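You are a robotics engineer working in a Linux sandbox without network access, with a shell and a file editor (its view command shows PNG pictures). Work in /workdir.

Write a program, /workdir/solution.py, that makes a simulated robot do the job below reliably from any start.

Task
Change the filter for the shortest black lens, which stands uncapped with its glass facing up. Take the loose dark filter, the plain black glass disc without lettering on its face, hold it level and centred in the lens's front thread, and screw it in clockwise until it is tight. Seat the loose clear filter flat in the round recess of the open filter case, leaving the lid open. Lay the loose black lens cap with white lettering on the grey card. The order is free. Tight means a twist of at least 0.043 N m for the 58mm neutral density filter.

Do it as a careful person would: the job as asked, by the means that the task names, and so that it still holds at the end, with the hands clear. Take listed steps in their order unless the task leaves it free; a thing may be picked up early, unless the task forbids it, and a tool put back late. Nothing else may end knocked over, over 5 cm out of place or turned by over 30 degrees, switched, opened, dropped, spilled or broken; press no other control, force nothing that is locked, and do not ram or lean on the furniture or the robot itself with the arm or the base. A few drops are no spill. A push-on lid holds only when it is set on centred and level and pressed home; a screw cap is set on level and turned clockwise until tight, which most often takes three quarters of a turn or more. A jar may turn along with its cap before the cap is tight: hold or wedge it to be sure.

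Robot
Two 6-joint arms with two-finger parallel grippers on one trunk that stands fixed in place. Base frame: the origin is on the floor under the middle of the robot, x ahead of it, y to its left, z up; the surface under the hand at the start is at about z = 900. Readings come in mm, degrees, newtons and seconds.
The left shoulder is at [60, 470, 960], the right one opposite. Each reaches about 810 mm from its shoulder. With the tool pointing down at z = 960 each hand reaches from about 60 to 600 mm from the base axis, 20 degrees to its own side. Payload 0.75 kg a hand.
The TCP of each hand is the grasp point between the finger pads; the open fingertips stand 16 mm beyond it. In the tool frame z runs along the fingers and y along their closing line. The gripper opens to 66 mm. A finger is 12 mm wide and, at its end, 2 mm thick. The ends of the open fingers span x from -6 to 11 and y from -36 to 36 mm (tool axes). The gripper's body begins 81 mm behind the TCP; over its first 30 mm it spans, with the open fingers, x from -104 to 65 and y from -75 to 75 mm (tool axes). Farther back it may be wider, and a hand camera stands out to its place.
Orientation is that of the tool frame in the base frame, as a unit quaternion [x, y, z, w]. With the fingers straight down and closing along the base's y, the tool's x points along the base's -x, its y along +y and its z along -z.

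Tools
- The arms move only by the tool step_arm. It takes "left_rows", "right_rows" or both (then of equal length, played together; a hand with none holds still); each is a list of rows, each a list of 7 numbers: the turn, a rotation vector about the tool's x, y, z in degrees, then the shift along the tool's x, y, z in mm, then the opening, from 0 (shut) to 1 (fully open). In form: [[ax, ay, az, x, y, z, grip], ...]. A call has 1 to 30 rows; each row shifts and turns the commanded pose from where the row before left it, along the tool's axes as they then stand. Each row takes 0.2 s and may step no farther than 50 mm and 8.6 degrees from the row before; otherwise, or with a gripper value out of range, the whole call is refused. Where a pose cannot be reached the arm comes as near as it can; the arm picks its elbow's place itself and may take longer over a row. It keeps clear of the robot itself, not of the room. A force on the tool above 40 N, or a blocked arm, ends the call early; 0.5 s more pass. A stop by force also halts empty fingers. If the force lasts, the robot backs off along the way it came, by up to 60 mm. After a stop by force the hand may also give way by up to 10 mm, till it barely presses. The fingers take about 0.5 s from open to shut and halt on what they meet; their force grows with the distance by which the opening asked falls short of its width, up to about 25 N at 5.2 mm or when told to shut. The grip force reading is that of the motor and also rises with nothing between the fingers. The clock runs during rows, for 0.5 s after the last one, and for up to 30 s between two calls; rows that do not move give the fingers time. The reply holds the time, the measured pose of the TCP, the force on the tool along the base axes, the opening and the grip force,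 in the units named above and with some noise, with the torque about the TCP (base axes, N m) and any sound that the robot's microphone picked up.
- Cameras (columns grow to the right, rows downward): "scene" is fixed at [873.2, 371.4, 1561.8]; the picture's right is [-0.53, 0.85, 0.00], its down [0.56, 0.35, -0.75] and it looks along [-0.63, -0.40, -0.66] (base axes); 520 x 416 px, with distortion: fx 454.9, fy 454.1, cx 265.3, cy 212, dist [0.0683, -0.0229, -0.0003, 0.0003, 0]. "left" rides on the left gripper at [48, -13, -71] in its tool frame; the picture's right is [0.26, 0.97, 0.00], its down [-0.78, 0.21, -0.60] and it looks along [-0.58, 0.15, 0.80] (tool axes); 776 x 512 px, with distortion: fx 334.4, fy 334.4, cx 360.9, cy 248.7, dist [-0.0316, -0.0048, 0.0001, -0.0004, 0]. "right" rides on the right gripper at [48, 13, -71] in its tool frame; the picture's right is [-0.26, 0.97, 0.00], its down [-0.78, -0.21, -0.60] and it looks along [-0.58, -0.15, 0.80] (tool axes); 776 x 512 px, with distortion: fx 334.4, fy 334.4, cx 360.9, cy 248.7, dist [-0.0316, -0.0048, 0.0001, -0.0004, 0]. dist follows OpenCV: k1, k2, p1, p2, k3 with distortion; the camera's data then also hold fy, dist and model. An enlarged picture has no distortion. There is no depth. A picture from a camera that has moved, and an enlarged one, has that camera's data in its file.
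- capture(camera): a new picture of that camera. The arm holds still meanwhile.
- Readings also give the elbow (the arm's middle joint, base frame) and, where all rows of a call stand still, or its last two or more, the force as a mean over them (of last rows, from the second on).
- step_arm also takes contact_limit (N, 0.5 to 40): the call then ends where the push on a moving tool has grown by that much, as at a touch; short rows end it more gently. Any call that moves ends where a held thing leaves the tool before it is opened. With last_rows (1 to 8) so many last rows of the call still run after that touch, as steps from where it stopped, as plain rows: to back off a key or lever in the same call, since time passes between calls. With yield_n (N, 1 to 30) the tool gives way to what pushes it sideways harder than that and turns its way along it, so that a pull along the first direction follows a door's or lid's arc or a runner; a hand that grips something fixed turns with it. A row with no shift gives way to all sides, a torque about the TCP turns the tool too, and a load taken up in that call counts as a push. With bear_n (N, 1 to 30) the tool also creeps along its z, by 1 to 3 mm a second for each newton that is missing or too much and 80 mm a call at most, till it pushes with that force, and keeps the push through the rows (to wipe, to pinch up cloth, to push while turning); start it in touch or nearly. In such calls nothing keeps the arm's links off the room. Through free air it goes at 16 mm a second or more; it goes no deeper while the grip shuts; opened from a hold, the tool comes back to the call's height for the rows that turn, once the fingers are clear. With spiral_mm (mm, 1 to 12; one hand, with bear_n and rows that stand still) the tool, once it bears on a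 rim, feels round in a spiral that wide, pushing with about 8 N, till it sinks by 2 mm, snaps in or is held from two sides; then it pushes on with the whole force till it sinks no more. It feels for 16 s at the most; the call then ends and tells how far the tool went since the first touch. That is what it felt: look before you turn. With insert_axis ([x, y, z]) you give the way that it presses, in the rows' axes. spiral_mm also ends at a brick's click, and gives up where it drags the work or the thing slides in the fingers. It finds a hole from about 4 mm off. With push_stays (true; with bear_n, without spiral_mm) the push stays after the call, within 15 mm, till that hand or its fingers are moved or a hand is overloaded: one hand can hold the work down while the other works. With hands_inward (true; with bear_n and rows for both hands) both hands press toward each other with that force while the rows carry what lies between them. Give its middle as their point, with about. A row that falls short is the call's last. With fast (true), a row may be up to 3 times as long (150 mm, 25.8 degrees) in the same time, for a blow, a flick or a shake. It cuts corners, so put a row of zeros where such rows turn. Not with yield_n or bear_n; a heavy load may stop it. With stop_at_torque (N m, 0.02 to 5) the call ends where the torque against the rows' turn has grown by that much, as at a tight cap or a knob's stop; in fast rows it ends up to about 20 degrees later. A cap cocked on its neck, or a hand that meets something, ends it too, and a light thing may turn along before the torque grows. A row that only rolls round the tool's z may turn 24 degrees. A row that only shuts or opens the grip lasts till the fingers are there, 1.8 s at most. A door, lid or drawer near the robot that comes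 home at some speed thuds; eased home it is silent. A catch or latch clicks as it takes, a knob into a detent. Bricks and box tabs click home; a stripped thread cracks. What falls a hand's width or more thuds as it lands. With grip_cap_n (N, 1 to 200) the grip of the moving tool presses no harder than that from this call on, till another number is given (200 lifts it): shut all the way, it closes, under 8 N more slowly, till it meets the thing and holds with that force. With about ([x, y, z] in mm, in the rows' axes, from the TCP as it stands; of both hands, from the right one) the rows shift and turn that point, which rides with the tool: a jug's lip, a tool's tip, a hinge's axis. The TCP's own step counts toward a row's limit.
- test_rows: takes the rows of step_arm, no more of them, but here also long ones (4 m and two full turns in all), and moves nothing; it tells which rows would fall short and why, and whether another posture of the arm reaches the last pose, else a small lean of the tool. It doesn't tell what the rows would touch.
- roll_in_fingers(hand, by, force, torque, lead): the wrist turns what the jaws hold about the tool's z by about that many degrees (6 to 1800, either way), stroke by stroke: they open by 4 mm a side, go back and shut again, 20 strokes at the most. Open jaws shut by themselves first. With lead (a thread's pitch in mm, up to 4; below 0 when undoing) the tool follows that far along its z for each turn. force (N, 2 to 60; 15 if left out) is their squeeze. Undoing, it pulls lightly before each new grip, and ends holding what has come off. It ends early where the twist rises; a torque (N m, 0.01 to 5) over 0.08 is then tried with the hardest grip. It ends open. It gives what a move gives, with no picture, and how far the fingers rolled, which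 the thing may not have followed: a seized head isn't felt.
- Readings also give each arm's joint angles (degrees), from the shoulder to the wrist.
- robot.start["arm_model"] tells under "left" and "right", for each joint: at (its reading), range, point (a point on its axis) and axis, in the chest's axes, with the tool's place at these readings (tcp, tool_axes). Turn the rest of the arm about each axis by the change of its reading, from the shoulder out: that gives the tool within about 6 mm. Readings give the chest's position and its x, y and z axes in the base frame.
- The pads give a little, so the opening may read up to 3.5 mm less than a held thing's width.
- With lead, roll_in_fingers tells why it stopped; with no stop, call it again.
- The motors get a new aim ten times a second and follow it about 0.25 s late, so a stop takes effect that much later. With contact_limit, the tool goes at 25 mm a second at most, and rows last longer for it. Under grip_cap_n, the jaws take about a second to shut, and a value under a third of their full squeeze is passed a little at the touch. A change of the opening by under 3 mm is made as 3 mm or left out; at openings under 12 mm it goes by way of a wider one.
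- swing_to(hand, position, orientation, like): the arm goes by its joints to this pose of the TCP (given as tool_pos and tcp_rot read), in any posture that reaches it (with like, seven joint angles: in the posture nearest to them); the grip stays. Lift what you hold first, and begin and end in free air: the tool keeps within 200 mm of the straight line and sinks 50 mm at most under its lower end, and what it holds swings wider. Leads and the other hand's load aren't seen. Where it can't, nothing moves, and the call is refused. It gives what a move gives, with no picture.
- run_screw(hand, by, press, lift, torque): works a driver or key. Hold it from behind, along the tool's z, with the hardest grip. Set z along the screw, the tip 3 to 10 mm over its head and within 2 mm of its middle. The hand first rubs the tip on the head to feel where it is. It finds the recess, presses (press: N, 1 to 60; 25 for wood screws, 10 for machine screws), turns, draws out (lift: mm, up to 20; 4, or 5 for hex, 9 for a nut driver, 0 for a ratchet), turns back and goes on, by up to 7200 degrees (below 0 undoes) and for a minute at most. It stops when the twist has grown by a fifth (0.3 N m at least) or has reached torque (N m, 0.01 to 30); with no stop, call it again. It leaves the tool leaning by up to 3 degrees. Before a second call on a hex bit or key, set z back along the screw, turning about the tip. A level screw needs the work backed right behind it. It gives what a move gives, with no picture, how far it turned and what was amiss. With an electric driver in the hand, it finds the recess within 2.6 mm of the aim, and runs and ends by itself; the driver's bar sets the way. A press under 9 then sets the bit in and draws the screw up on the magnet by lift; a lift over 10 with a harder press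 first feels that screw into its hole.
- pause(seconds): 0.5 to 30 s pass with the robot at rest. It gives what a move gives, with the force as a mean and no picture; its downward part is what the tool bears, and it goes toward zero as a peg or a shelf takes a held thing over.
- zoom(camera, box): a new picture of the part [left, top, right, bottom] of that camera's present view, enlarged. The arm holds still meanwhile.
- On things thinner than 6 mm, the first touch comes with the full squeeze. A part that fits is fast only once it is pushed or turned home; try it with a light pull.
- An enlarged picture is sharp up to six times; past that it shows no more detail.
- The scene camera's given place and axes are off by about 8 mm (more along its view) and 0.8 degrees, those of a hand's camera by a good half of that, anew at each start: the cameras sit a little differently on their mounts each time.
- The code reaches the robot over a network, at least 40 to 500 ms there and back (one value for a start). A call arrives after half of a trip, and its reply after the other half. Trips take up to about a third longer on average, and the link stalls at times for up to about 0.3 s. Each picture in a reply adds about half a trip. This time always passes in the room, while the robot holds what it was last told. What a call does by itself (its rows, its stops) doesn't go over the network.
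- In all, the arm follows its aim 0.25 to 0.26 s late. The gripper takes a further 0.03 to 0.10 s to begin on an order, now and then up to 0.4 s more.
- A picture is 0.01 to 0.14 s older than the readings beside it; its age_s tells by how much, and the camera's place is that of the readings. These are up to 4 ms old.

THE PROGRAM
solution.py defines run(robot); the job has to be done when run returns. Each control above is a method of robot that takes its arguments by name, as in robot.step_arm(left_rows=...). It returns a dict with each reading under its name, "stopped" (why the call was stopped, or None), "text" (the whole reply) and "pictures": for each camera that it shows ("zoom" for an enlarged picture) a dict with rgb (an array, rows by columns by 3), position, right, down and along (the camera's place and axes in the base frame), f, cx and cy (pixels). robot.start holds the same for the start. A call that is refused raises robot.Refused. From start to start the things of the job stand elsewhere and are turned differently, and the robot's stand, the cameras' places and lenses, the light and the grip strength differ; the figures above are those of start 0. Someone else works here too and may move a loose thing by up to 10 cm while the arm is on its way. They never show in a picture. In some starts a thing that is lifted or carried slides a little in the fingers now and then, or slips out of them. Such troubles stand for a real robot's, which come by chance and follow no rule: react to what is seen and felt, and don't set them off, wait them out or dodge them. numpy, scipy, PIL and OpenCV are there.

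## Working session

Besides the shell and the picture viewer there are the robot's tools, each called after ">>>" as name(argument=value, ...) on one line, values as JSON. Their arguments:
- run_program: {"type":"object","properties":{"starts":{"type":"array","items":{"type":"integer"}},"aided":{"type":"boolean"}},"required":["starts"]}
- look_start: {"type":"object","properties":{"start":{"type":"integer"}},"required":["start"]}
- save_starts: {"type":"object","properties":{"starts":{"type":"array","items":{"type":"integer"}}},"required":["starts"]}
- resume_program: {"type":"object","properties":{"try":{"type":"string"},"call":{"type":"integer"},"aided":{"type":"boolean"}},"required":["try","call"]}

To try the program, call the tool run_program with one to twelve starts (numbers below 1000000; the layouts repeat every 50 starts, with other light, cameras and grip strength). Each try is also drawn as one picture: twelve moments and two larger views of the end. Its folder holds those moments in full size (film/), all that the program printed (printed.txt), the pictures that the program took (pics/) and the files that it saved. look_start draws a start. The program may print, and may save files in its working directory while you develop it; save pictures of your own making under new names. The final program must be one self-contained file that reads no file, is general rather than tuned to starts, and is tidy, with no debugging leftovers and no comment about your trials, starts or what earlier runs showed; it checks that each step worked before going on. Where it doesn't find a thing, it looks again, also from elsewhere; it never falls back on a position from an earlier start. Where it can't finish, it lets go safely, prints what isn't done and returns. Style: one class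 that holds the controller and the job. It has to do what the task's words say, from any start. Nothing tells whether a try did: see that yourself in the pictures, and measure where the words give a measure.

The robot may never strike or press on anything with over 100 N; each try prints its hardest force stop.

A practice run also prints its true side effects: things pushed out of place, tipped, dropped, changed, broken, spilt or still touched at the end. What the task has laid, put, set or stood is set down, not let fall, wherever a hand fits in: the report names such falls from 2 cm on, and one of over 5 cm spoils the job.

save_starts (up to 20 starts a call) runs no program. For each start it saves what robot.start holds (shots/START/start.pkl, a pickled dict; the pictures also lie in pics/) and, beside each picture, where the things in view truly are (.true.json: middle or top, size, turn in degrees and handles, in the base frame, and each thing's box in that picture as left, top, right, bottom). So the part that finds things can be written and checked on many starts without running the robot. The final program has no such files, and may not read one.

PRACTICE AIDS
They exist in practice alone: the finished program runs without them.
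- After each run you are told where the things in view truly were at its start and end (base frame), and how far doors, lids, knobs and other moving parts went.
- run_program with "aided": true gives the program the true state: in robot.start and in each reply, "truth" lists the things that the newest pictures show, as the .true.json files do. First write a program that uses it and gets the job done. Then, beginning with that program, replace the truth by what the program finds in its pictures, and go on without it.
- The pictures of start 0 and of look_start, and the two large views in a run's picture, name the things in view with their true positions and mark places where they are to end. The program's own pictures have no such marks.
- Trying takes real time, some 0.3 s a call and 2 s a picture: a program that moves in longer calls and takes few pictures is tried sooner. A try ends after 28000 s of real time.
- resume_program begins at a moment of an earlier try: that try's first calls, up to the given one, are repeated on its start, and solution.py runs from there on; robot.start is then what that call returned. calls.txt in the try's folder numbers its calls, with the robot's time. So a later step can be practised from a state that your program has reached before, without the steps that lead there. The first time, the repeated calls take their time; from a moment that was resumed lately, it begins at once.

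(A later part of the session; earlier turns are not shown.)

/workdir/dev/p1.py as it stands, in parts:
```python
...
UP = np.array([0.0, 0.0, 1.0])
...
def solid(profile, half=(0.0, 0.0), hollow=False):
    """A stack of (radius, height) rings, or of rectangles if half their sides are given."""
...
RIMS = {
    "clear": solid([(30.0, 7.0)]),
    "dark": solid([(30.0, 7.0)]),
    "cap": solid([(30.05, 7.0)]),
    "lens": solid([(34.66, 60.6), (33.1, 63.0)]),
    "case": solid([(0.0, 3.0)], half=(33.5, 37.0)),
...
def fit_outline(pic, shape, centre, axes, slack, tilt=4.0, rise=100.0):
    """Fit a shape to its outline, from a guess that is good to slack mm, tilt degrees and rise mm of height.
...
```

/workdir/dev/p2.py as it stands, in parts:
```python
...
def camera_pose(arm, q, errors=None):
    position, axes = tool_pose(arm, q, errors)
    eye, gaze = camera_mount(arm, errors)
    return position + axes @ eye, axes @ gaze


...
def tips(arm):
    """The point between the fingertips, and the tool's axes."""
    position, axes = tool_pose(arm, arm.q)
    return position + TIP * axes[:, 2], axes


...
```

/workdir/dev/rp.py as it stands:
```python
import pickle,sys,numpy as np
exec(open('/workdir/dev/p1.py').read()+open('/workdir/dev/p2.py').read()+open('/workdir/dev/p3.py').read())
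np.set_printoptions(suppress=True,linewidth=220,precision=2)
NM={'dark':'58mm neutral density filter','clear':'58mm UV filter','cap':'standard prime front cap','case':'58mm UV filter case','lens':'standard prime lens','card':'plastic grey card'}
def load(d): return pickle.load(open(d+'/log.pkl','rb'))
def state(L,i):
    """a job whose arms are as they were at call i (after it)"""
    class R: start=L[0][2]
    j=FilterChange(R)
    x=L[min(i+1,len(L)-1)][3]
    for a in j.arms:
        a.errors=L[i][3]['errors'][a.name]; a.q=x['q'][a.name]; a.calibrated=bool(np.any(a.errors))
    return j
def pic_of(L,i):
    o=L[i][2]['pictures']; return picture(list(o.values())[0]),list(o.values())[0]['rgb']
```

View /workdir/v/m.png

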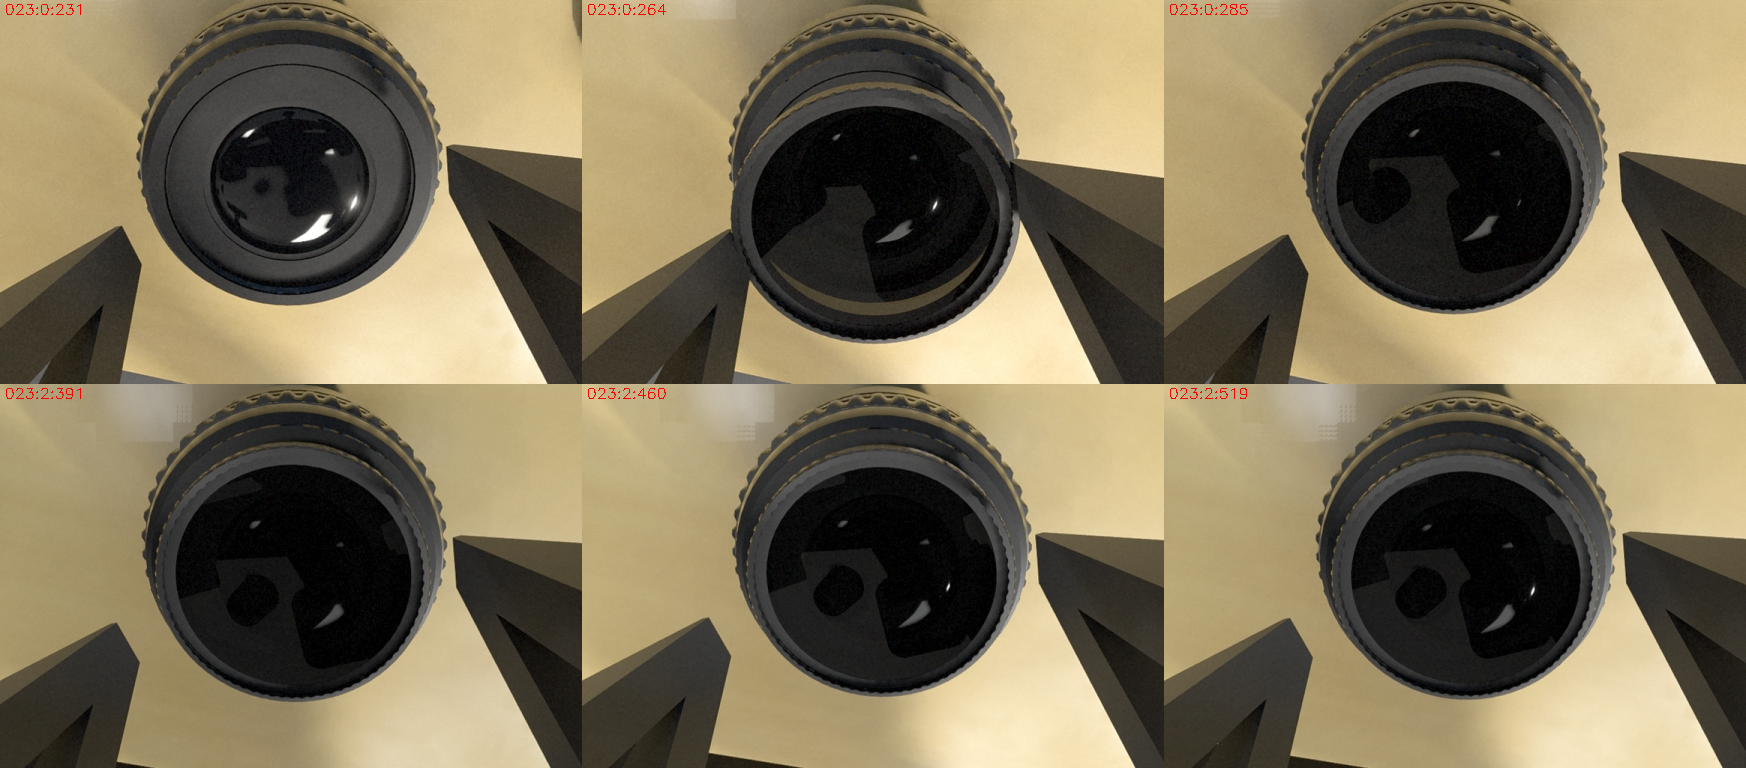

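```bash
cd /workdir && cat > dev/f3.py <<'EOF'
exec(open('/workdir/dev/rp.py').read())
def mounted(d): return solid([(34.66,60.6),(33.1,63.0),(30.0,65.0-d),(30.0,70.0-d)])
rng=np.random.default_rng(0)
Ls={s:load('runs/023_start%d'%s) for s in (0,2,5)}
import re
for s in (0,2,5):
    L=Ls[s]
    for line in open('runs/023_start%d/trace.txt'%s):
        m=re.match(r'\s*(\d+) t\s*\d+\s+measure right lens \[(.*?)\]',line)
        if not m: continue
        i=int(m[1]); spot=np.array([float(x) for x in m[2].split()]); spot[2]=900
        j=state(L,i); a=j.arms[1]; pic,rgb=pic_of(L,i); eye,axes=camera_pose(a,a.q)
        tr=L[i][3]['truth']; on=tr['dark']['foot_top_z'][0]>950
        print(s,i,'on' if on else 'bare',tr['lens']['centre'],tr['dark']['centre'],tr['dark']['foot_top_z'])
        for nm,sh in [('bare',RIMS['lens'])]+[('d%.2f'%d,mounted(d)) for d in ((0,0.75,1.5) if on else (0,))]:
            f=fit_outline(pic,sh,(spot-eye)@axes,axes.T,5,tilt=1.0,rise=1.0)
            if f is None: print('   ',nm,None); continue
            up=axes@f.axes[:,2]; p=eye+axes@f.centre+sh.height*(up-UP)
            print('   ',nm,p,np.degrees(up[:2]),'%.2f'%f.share)
EOF
python3 dev/f3.py
```

```text
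0 231 bare [380.0, -120.0, 936.0] [450.0, -220.0, 903.0] [900.0, 907.0]
    bare [ 376.74 -108.23  899.5 ] [-0.01 -0.05] 0.92
    d0.00 [ 376.31 -108.38  897.67] [-2.99 -1.08] 0.71
0 285 on [380.0, -120.0, 936.0] [380.0, -120.0, 967.0] [963.0, 970.0]
    bare [ 376.82 -108.05  901.09] [2.55 0.94] 0.62
    d0.00 [ 376.71 -108.09  899.59] [ 0.02 -0.04] 0.92
    d0.75 [ 376.82 -108.05  900.12] [0.71 0.19] 0.78
    d1.50 [ 376.91 -108.01  900.71] [1.22 0.38] 0.69
0 307 on [379.0, -121.0, 936.0] [379.0, -120.0, 967.0] [963.0, 970.0]
    bare [ 376.38 -108.62  901.11] [2.94 0.96] 0.64
    d0.00 [ 376.26 -108.66  899.44] [ 0.27 -0.04] 0.93
    d0.75 [ 376.39 -108.64  900.03] [ 0.92 -0.03] 0.82
    d1.50 [ 376.49 -108.6   900.59] [1.48 0.33] 0.75
0 319 on [379.0, -121.0, 936.0] [379.0, -120.0, 967.0] [963.0, 970.0]
    bare [ 376.5  -108.75  901.16] [2.88 0.98] 0.64
    d0.00 [ 376.38 -108.79  899.47] [ 0.25 -0.02] 0.93
    d0.75 [ 376.52 -108.79  900.05] [ 0.97 -0.08] 0.81
    d1.50 [ 376.6  -108.73  900.62] [1.45 0.32] 0.72
0 331 on [379.0, -121.0, 936.0] [379.0, -120.0, 967.0] [963.0, 970.0]
    bare [ 376.31 -108.67  901.23] [2.97 1.01] 0.64
    d0.00 [ 376.2  -108.7   899.61] [ 0.15 -0.06] 0.94
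    d0.75 [ 376.32 -108.69  900.17] [ 0.87 -0.07] 0.81
    d1.50 [ 376.43 -108.66  900.68] [1.52 0.27] 0.74
2 321 bare [430.0, -70.0, 936.0] [500.0, -170.0, 903.0] [900.0, 907.0]
    bare [441.42 -82.18 900.6 ] [ 0.35 -0.09] 0.90
    d0.00 [441.04 -82.24 898.76] [-2.58 -0.52] 0.70
2 391 on [430.0, -70.0, 936.0] [430.0, -70.0, 967.0] [963.0, 970.0]
    bare [441.57 -82.31 901.47] [2.6  0.34] 0.46
    d0.00 [441.55 -82.31 900.41] [0.49 0.07] 0.91
    d0.75 [441.64 -82.31 900.95] [1.14 0.09] 0.79
    d1.50 [441.71 -82.28 901.54] [1.62 0.28] 0.70
2 403 on [430.0, -70.0, 936.0] [430.0, -70.0, 967.0] [963.0, 970.0]
    bare [441.5  -82.25 902.12] [3.5  0.74] 0.65
    d0.00 [441.43 -82.27 900.5 ] [0.52 0.04] 0.92
    d0.75 [441.53 -82.25 901.06] [1.16 0.17] 0.80
    d1.50 [441.63 -82.25 901.7 ] [1.61 0.23] 0.72
2 423 on [430.0, -70.0, 936.0] [430.0, -70.0, 967.0] [963.0, 970.0]
    bare [441.29 -82.22 901.88] [2.79 0.08] 0.61
    d0.00 [441.26 -82.23 900.7 ] [0.55 0.05] 0.93
    d0.75 [441.36 -82.21 901.21] [1.28 0.16] 0.79
    d1.50 [441.45 -82.2  901.88] [1.67 0.24] 0.73
2 437 on [430.0, -70.0, 936.0] [430.0, -70.0, 967.0] [963.0, 970.0]
    bare [441.41 -82.29 901.84] [3.5  0.63] 0.62
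    d0.00 [441.35 -82.32 900.36] [0.55 0.11] 0.93
    d0.75 [441.45 -82.3  900.88] [1.24 0.25] 0.81
    d1.50 [441.54 -82.29 901.47] [1.79 0.24] 0.72
2 460 on [430.0, -72.0, 936.0] [430.0, -72.0, 966.0] [962.0, 969.0]
    bare [440.93 -84.12 901.52] [2.77 0.39] 0.64
    d0.00 [440.82 -84.18 900.  ] [-0.03 -0.17] 0.84
    d0.75 [440.91 -84.14 900.56] [0.57 0.03] 0.93
    d1.50 [441.01 -84.13 901.06] [1.29 0.07] 0.78
2 499 on [429.0, -72.0, 936.0] [429.0, -72.0, 965.0] [962.0, 969.0]
    bare [440.42 -84.64 900.96] [2.33 0.28] 0.68
    d0.00 [440.27 -84.67 899.54] [-0.58 -0.13] 0.79
    d0.75 [440.37 -84.65 900.18] [-0.08 -0.07] 0.83
    d1.50 [440.46 -84.63 900.64] [0.68 0.14] 0.92
2 519 on [428.0, -75.0, 936.0] [428.0, -75.0, 965.0] [962.0, 969.0]
    bare [438.96 -87.06 900.85] [2.29 0.41] 0.68
    d0.00 [438.79 -87.09 899.41] [-0.77 -0.19] 0.79
    d0.75 [438.89 -87.08 900.04] [-0.25 -0.12] 0.79
    d1.50 [438.99 -87.06 900.54] [0.47 0.05] 0.93
5 224 bare [380.0, -20.0, 936.0] [450.0, -120.0, 903.0] [900.0, 907.0]
    bare [376.14 -19.52 900.06] [-0.  -0.2] 0.92
    d0.00 [375.76 -19.69 898.26] [-2.67 -1.33] 0.69
5 273 on [380.0, -20.0, 936.0] [380.0, -20.0, 967.0] [963.0, 970.0]
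    bare [376.13 -19.71 900.76] [2.21 0.61] 0.54
    d0.00 [376.07 -19.7  900.06] [ 0.12 -0.12] 0.90
    d0.75 [376.2  -19.73 900.5 ] [ 1.05 -0.13] 0.81
    d1.50 [376.27 -19.69 901.06] [1.5 0.2] 0.72
5 288 on [380.0, -20.0, 936.0] [380.0, -20.0, 967.0] [963.0, 970.0]
    bare [375.92 -19.38 901.62] [2.76 0.83] 0.64
    d0.00 [375.83 -19.41 900.21] [ 0.25 -0.07] 0.90
    d0.75 [375.97 -19.44 900.77] [ 1.03 -0.27] 0.81
    d1.50 [376.04 -19.38 901.32] [1.48 0.18] 0.70
5 302 on [380.0, -20.0, 936.0] [380.0, -20.0, 967.0] [963.0, 970.0]
    bare [376.21 -19.64 901.66] [2.92 0.91] 0.62
    d0.00 [376.13 -19.67 900.27] [ 0.3  -0.16] 0.91
    d0.75 [376.26 -19.68 900.81] [ 1.06 -0.22] 0.81
    d1.50 [376.33 -19.61 901.37] [1.52 0.25] 0.73
5 316 on [380.0, -20.0, 936.0] [380.0, -20.0, 967.0] [963.0, 970.0]
    bare [376.06 -19.47 901.11] [2.62 0.89] 0.59
    d0.00 [375.98 -19.49 899.72] [ 0.23 -0.08] 0.90
    d0.75 [376.09 -19.5  900.26] [ 0.97 -0.12] 0.82
    d1.50 [376.18 -19.44 900.79] [1.53 0.35] 0.70
```

```bash
cd /workdir && cat > dev/f4.py <<'EOF'
exec(open('/workdir/dev/rp.py').read())
import re,time
Ls={s:load('runs/023_start%d'%s) for s in (0,2,5)}
def F(pic,eye,axes,sh,spot,slack,**k):
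    f=fit_outline(pic,sh,(spot-eye)@axes,axes.T,slack,**k)
    if f is None: return None,'None'
    up=axes@f.axes[:,2]; p=eye+axes@f.centre+sh.height*(up-UP)
    return p,'%s %s %.2f'%(p,np.degrees(up[:2]).round(1),f.share)
for s,i,spot in [(0,264,[376.74,-108.23,899.5]),(0,285,[376.74,-108.23,899.5]),(2,365,[441.42,-82.18,900.6]),(2,391,[441.42,-82.18,900.6]),(2,460,[440.9,-84.1,900.6]),(2,499,[440.4,-84.6,900.6]),(2,519,[439,-87.06,900.6]),(5,256,[376.14,-19.52,900.06]),(5,273,[376.14,-19.52,900.06])]:
    L=Ls[s]; spot=np.array(spot)
    while not L[i][2].get('pictures'): i-=1
    j=state(L,i); a=j.arms[1]; pic,rgb=pic_of(L,i); eye,axes=camera_pose(a,a.q)
    tr=L[i][3]['truth']; print(s,i,tr['lens']['centre'],tr['dark']['centre'],tr['dark']['foot_top_z'],'tip',tips(a)[0])
    t=time.time()
    print('  lens tight',F(pic,eye,axes,RIMS['lens'],spot,3,tilt=0.02,rise=0.02)[1],time.time()-t)
    foot=spot+UP*63
    if tr['dark']['foot_top_z'][0]>970: foot=tips(a)[0]-UP*3.7
    print('  ring tight',F(pic,eye,axes,RIMS['dark'],foot,3,tilt=0.02,rise=0.02)[1])
    print('  ring free ',F(pic,eye,axes,RIMS['dark'],foot,3,tilt=1)[1])
    print('  ring free4',F(pic,eye,axes,RIMS['dark'],foot,4,tilt=4)[1])
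EOF
python3 dev/f4.py; grep -n "check_hold" runs/023_start{0,2,5}/trace.txt | cut -c1-120
```

```text
0 264 [380.0, -120.0, 936.0] [380.0, -120.0, 981.0] [977.0, 984.0] tip [ 377.15 -108.53  980.46]
  lens tight [ 376.7  -108.26  899.5 ] [-0. -0.] 0.73 0.014909029006958008
  ring tight [ 377.28 -108.38  976.76] [ 0. -0.] 0.75
  ring free  [ 377.26 -108.47  976.58] [ 0.4 -0.2] 0.77
  ring free4 [ 377.26 -108.48  976.57] [ 0.4 -0.2] 0.78
0 285 [380.0, -120.0, 936.0] [380.0, -120.0, 967.0] [963.0, 970.0] tip [ 377.52 -108.29  981.82]
  lens tight [ 376.67 -108.09  899.5 ] [0. 0.] 0.61 0.01637744903564453
  ring tight [ 376.67 -108.1   962.5 ] [0. 0.] 0.59
  ring free  [ 376.71 -108.17  962.33] [ 0.6 -0.1] 0.68
  ring free4 [ 376.69 -108.21  962.2 ] [ 0.8 -0.1] 0.71
2 365 [430.0, -70.0, 936.0] [429.0, -69.0, 980.0] [976.0, 984.0] tip [440.38 -81.24 980.65]
  lens tight [441.53 -82.01 900.6 ] [ 0. -0.] 0.71 0.013678550720214844
  ring tight [440.94 -80.95 976.95] [0. 0.] 0.72
  ring free  [441.03 -80.9  976.87] [0.5 0.3] 0.79
  ring free4 [441.03 -80.89 976.85] [0.5 0.3] 0.79
2 391 [430.0, -70.0, 936.0] [430.0, -70.0, 967.0] [963.0, 970.0] tip [442.02 -81.35 983.13]
  lens tight [441.47 -82.32 900.6 ] [0. 0.] 0.56 0.015729188919067383
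  ring tight [441.54 -82.32 963.6 ] [ 0. -0.] 0.62
  ring free  [441.5  -82.43 963.21] [ 0.8 -0.2] 0.68
  ring free4 [441.45 -82.47 962.97] [ 1.3 -0.2] 0.72
2 460 [430.0, -72.0, 936.0] [430.0, -72.0, 966.0] [962.0, 969.0] tip [441.81 -82.71 981.69]
  lens tight [440.83 -84.14 900.6 ] [0. 0.] 0.60 0.015726804733276367
  ring tight [441.25 -84.3  963.6 ] [-0. -0.] 0.47
  ring free  [440.89 -84.33 962.59] [ 1.  -0.4] 0.69
  ring free4 [440.84 -84.35 962.35] [ 1.4 -0.3] 0.71
2 499 [429.0, -72.0, 936.0] [429.0, -72.0, 965.0] [962.0, 969.0] tip [441.44 -84.1  982.48]
  lens tight [440.35 -84.65 900.6 ] [0. 0.] 0.65 0.017124652862548828
  ring tight [441.08 -85.27 963.6 ] [-0. -0.] 0.43
  ring free  [440.41 -84.84 961.95] [ 1.  -0.4] 0.64
  ring free4 [440.15 -84.72 960.98] [2.5 0.3] 0.71
2 519 [428.0, -75.0, 936.0] [428.0, -75.0, 965.0] [962.0, 969.0] tip [441.4  -85.33 982.64]
  lens tight [438.92 -87.06 900.6 ] [0. 0.] 0.66 0.015555143356323242
  ring tight [439.76 -87.72 963.6 ] [-0. -0.] 0.41
  ring free  [438.84 -87.21 961.49] [ 1.3 -0.1] 0.69
  ring free4 [438.66 -87.13 960.83] [2.3 0.3] 0.76
5 256 [380.0, -20.0, 936.0] [379.0, -21.0, 982.0] [978.0, 986.0] tip [375.19 -20.83 981.09]
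  lens tight [376.13 -19.43 900.06] [0. 0.] 0.76 0.016017913818359375
  ring tight [375.08 -20.93 977.4 ] [0. 0.] 0.40
  ring free  [375.6  -20.49 978.33] [-0.2 -0.2] 0.77
  ring free4 [375.6  -20.49 978.34] [-0.2 -0.2] 0.77
5 273 [380.0, -20.0, 936.0] [380.0, -20.0, 967.0] [963.0, 970.0] tip [375.95 -20.11 983.35]
  lens tight [376.04 -19.71 900.06] [0. 0.] 0.61 0.016312837600708008
  ring tight [376.01 -19.57 963.06] [ 0. -0.] 0.59
  ring free  [375.89 -19.67 962.6 ] [0.6 0. ] 0.62
  ring free4 [375.77 -19.77 961.97] [1.6 0.3] 0.76
runs/023_start0/trace.txt:40:114 t 173   check_hold right [1] -> !! the cap has shifted in the fingers foot [5.96 0.15 4
runs/023_start0/trace.txt:59:151 t 246   check_hold right [1] ->  foot [5.02 0.24 3.84]
runs/023_start0/trace.txt:81:198 t 318   check_hold left [1] ->  foot [3.94 0.02 3.5 ]
runs/023_start0/trace.txt:102:257 t 406    check_hold right [1] ->  foot [0.19 0.02 3.89]
runs/023_start2/trace.txt:32:107 t 165   check_hold right [1] ->  foot [4.34 0.06 3.26]
runs/023_start2/trace.txt:94:280 t 501   check_hold left [1] ->  foot [ 3.19 -0.01  3.63]
runs/023_start2/trace.txt:115:358 t 604    check_hold right [1] ->  foot [ 0.82 -0.01  3.79]
runs/023_start5/trace.txt:32:100 t 207   check_hold right [1] ->  foot [ 5.72 -0.    3.97]
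runs/023_start5/trace.txt:45:149 t 293   check_hold left [1] ->  foot [ 4.44 -0.14  4.07]
runs/023_start5/trace.txt:67:191 t 368   check_hold left [1] ->  foot [ 3.45 -0.01  2.37]
runs/023_start5/trace.txt:88:249 t 477    check_hold right [1] ->  foot [ 0.66 -0.01  2.79]
```

```bash
cd /workdir && cat dev/g2.py | head -40; grep -c . runs/023_start*/calls.txt; python3 - <<'EOF'
import pickle
L=pickle.load(open('/workdir/runs/023_start2/log.pkl','rb'))
for i in (444,510,512):
    print(L[i][0],list(L[i][2].get('pictures',{})), L[i][2]['text'][:700].split('truth')[0]); print()
EOF
```

```text
exec(open('/workdir/dev/rp.py').read())
D=pickle.load(open('/workdir/dev/moves.pkl','rb'))
COL=[(200,0,0),(0,0,220),(0,150,0),(0,140,200),(180,0,180),(90,90,90)]
def scatter(sets,title,xr,yr,W=500,H=330):
    im=np.full((H,W,3),255,np.uint8)
    X=lambda v:(40+(np.asarray(v)-xr[0])/(xr[1]-xr[0])*(W-50)).astype(int); Y=lambda v:(H-15-(np.asarray(v)-yr[0])/(yr[1]-yr[0])*(H-35)).astype(int)
    for g in np.arange(np.ceil(yr[0]*2)/2,yr[1],0.5): cv2.line(im,(40,int(Y(g))),(W,int(Y(g))),(225,225,225)); cv2.putText(im,'%.1f'%g,(0,int(Y(g))+4),0,.38,(0,0,0))
    for g in np.linspace(*xr,5): cv2.putText(im,'%.3g'%g,(int(X(g))-10,H-2),0,.38,(0,0,0))
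    for (x,y,w,k),c in zip(sets,COL*3):
        for a,b,ww,kk in zip(X(x),Y(y),w,k): cv2.drawMarker(im,(int(a),int(b)),c,cv2.MARKER_TRIANGLE_UP if ww>0 else cv2.MARKER_TILTED_CROSS,7 if kk=='R' else 4)
    cv2.putText(im,title,(45,13),0,.45,(0,0,0)); return im
keys=sorted({(m['d'],m['h']) for m in D}); print(keys); T=[]
for jn,yr in enumerate(((-.7,.7),(-3.5,1),(-2,1),(-1,1),(-1.5,1.5),(-1,1))):
    sets=[]
    for key in keys:
        M=[m for m in D if (m['d'],m['h'])==key and not any(t in m['tag'] for t in ('touch_down','release'))]
        M=[m for m in M if (abs(m['way'][jn])>0.02 and np.sign(m['way'][jn])==np.sign(m['dq'][jn]) and abs(m['dq'][jn])>.3 if m['kind']=='R' else abs(m['dq'][jn])>.3)]
        sets.append(([np.hypot(*m['s'][:2,0])*57.3 for m in M],[m['aim'][jn]-m['q'][jn] for m in M],[m['dq'][jn] for m in M],[m['kind'] for m in M]))
    T.append(scatter(sets,'j%d lead vs radius'%jn,(150,700),yr))
cv2.imwrite('/workdir/v/m.png',np.vstack([np.hstack(T[:3]),np.hstack(T[3:])]))
runs/023_start0/calls.txt:336
runs/023_start2/calls.txt:524
runs/023_start5/calls.txt:321
step_arm [] time_s: 733.1
left_tool_pos: [243.3, 469.2, 1129.8]
left_tcp_rot: [-0.02, 1.0, 0.002, 0.005]
left_wrist_force: [0.3, -0.7, 0.4]
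left_moment: [-0.01, -0.02, -0.02]
left_finger_gap: 66.1
left_grip_force: 0.1
left_joint angles: [0.5, -31.6, 0.0, 105.6, -0.2, 105.5, 2.7]
left_elbow: [-47.1, 471.0, 1246.9]
right_tool_pos: [430.2, -76.0, 986.6]
right_tcp_rot: [0.858, 0.512, -0.013, -0.035]
right_wrist_force: [3.5, 2.8, 12.0]
right_moment: [-0.17, 0.28, 0.06]
right_finger_gap: 57.0
right_grip_force: 20.2
right_joint angles: [45.2, 41.9, 0.0, 40.1, 4.3, 98.4, 164.1]
right_elbow: [231.8, -295.9, 1144.1]
right joints allow a turn about the tool's z of: [10.0, -340.0]
chest position: [-0.1, -0.1, 960.1

step_arm [] time_s: 829.1
left_tool_pos: [243.3, 469.2, 1129.8]
left_tcp_rot: [-0.021, 1.0, 0.002, 0.005]
left_wrist_force: [-0.1, 0.8, -0.3]
left_moment: [0.01, 0.01, -0.01]
left_finger_gap: 66.1
left_grip_force: 0.1
left_joint angles: [0.5, -31.6, 0.0, 105.6, -0.2, 105.5, 2.7]
left_elbow: [-47.1, 471.0, 1246.9]
right_tool_pos: [428.7, -77.8, 985.8]
right_tcp_rot: [0.823, -0.567, -0.035, -0.005]
right_wrist_force: [-10.3, -8.8, 0.2]
right_moment: [0.13, -0.08, -0.11]
right_finger_gap: 58.9
right_grip_force: 21.3
right_joint angles: [45.3, 40.8, 0.0, 42.1, 4.0, 97.2, -65.1]
right_elbow: [230.1, -299.0, 1147.9]
right joints allow a turn about the tool's z of: [240.0, -110.0]
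chest position: [0.0, -0.1, 9

step_arm [] time_s: 831.3
left_tool_pos: [243.3, 469.2, 1129.8]
left_tcp_rot: [-0.021, 1.0, 0.002, 0.005]
left_wrist_force: [0.1, -0.6, -0.7]
left_mean force: [-0.37, 0.17, 0.01]
left_moment: [0.0, -0.02, -0.01]
left_finger_gap: 66.1
left_grip_force: 0.0
left_joint angles: [0.5, -31.6, 0.0, 105.6, -0.2, 105.5, 2.7]
left_elbow: [-47.1, 471.0, 1246.9]
right_tool_pos: [427.7, -78.7, 987.1]
right_tcp_rot: [0.824, -0.566, -0.036, -0.002]
right_wrist_force: [0.6, 0.8, -1.6]
right_mean force: [-2.31, -2.34, -2.67]
right_moment: [-0.16, 0.11, 0.03]
right_finger_gap: 66.1
right_grip_force: 0.1
right_joint angles: [45.3, 40.8, 0.0, 41.9, 4.0, 97.8, -65.3]
right_elbow: [230.1, -299.0, 1147.9]
right joints allow a 
```

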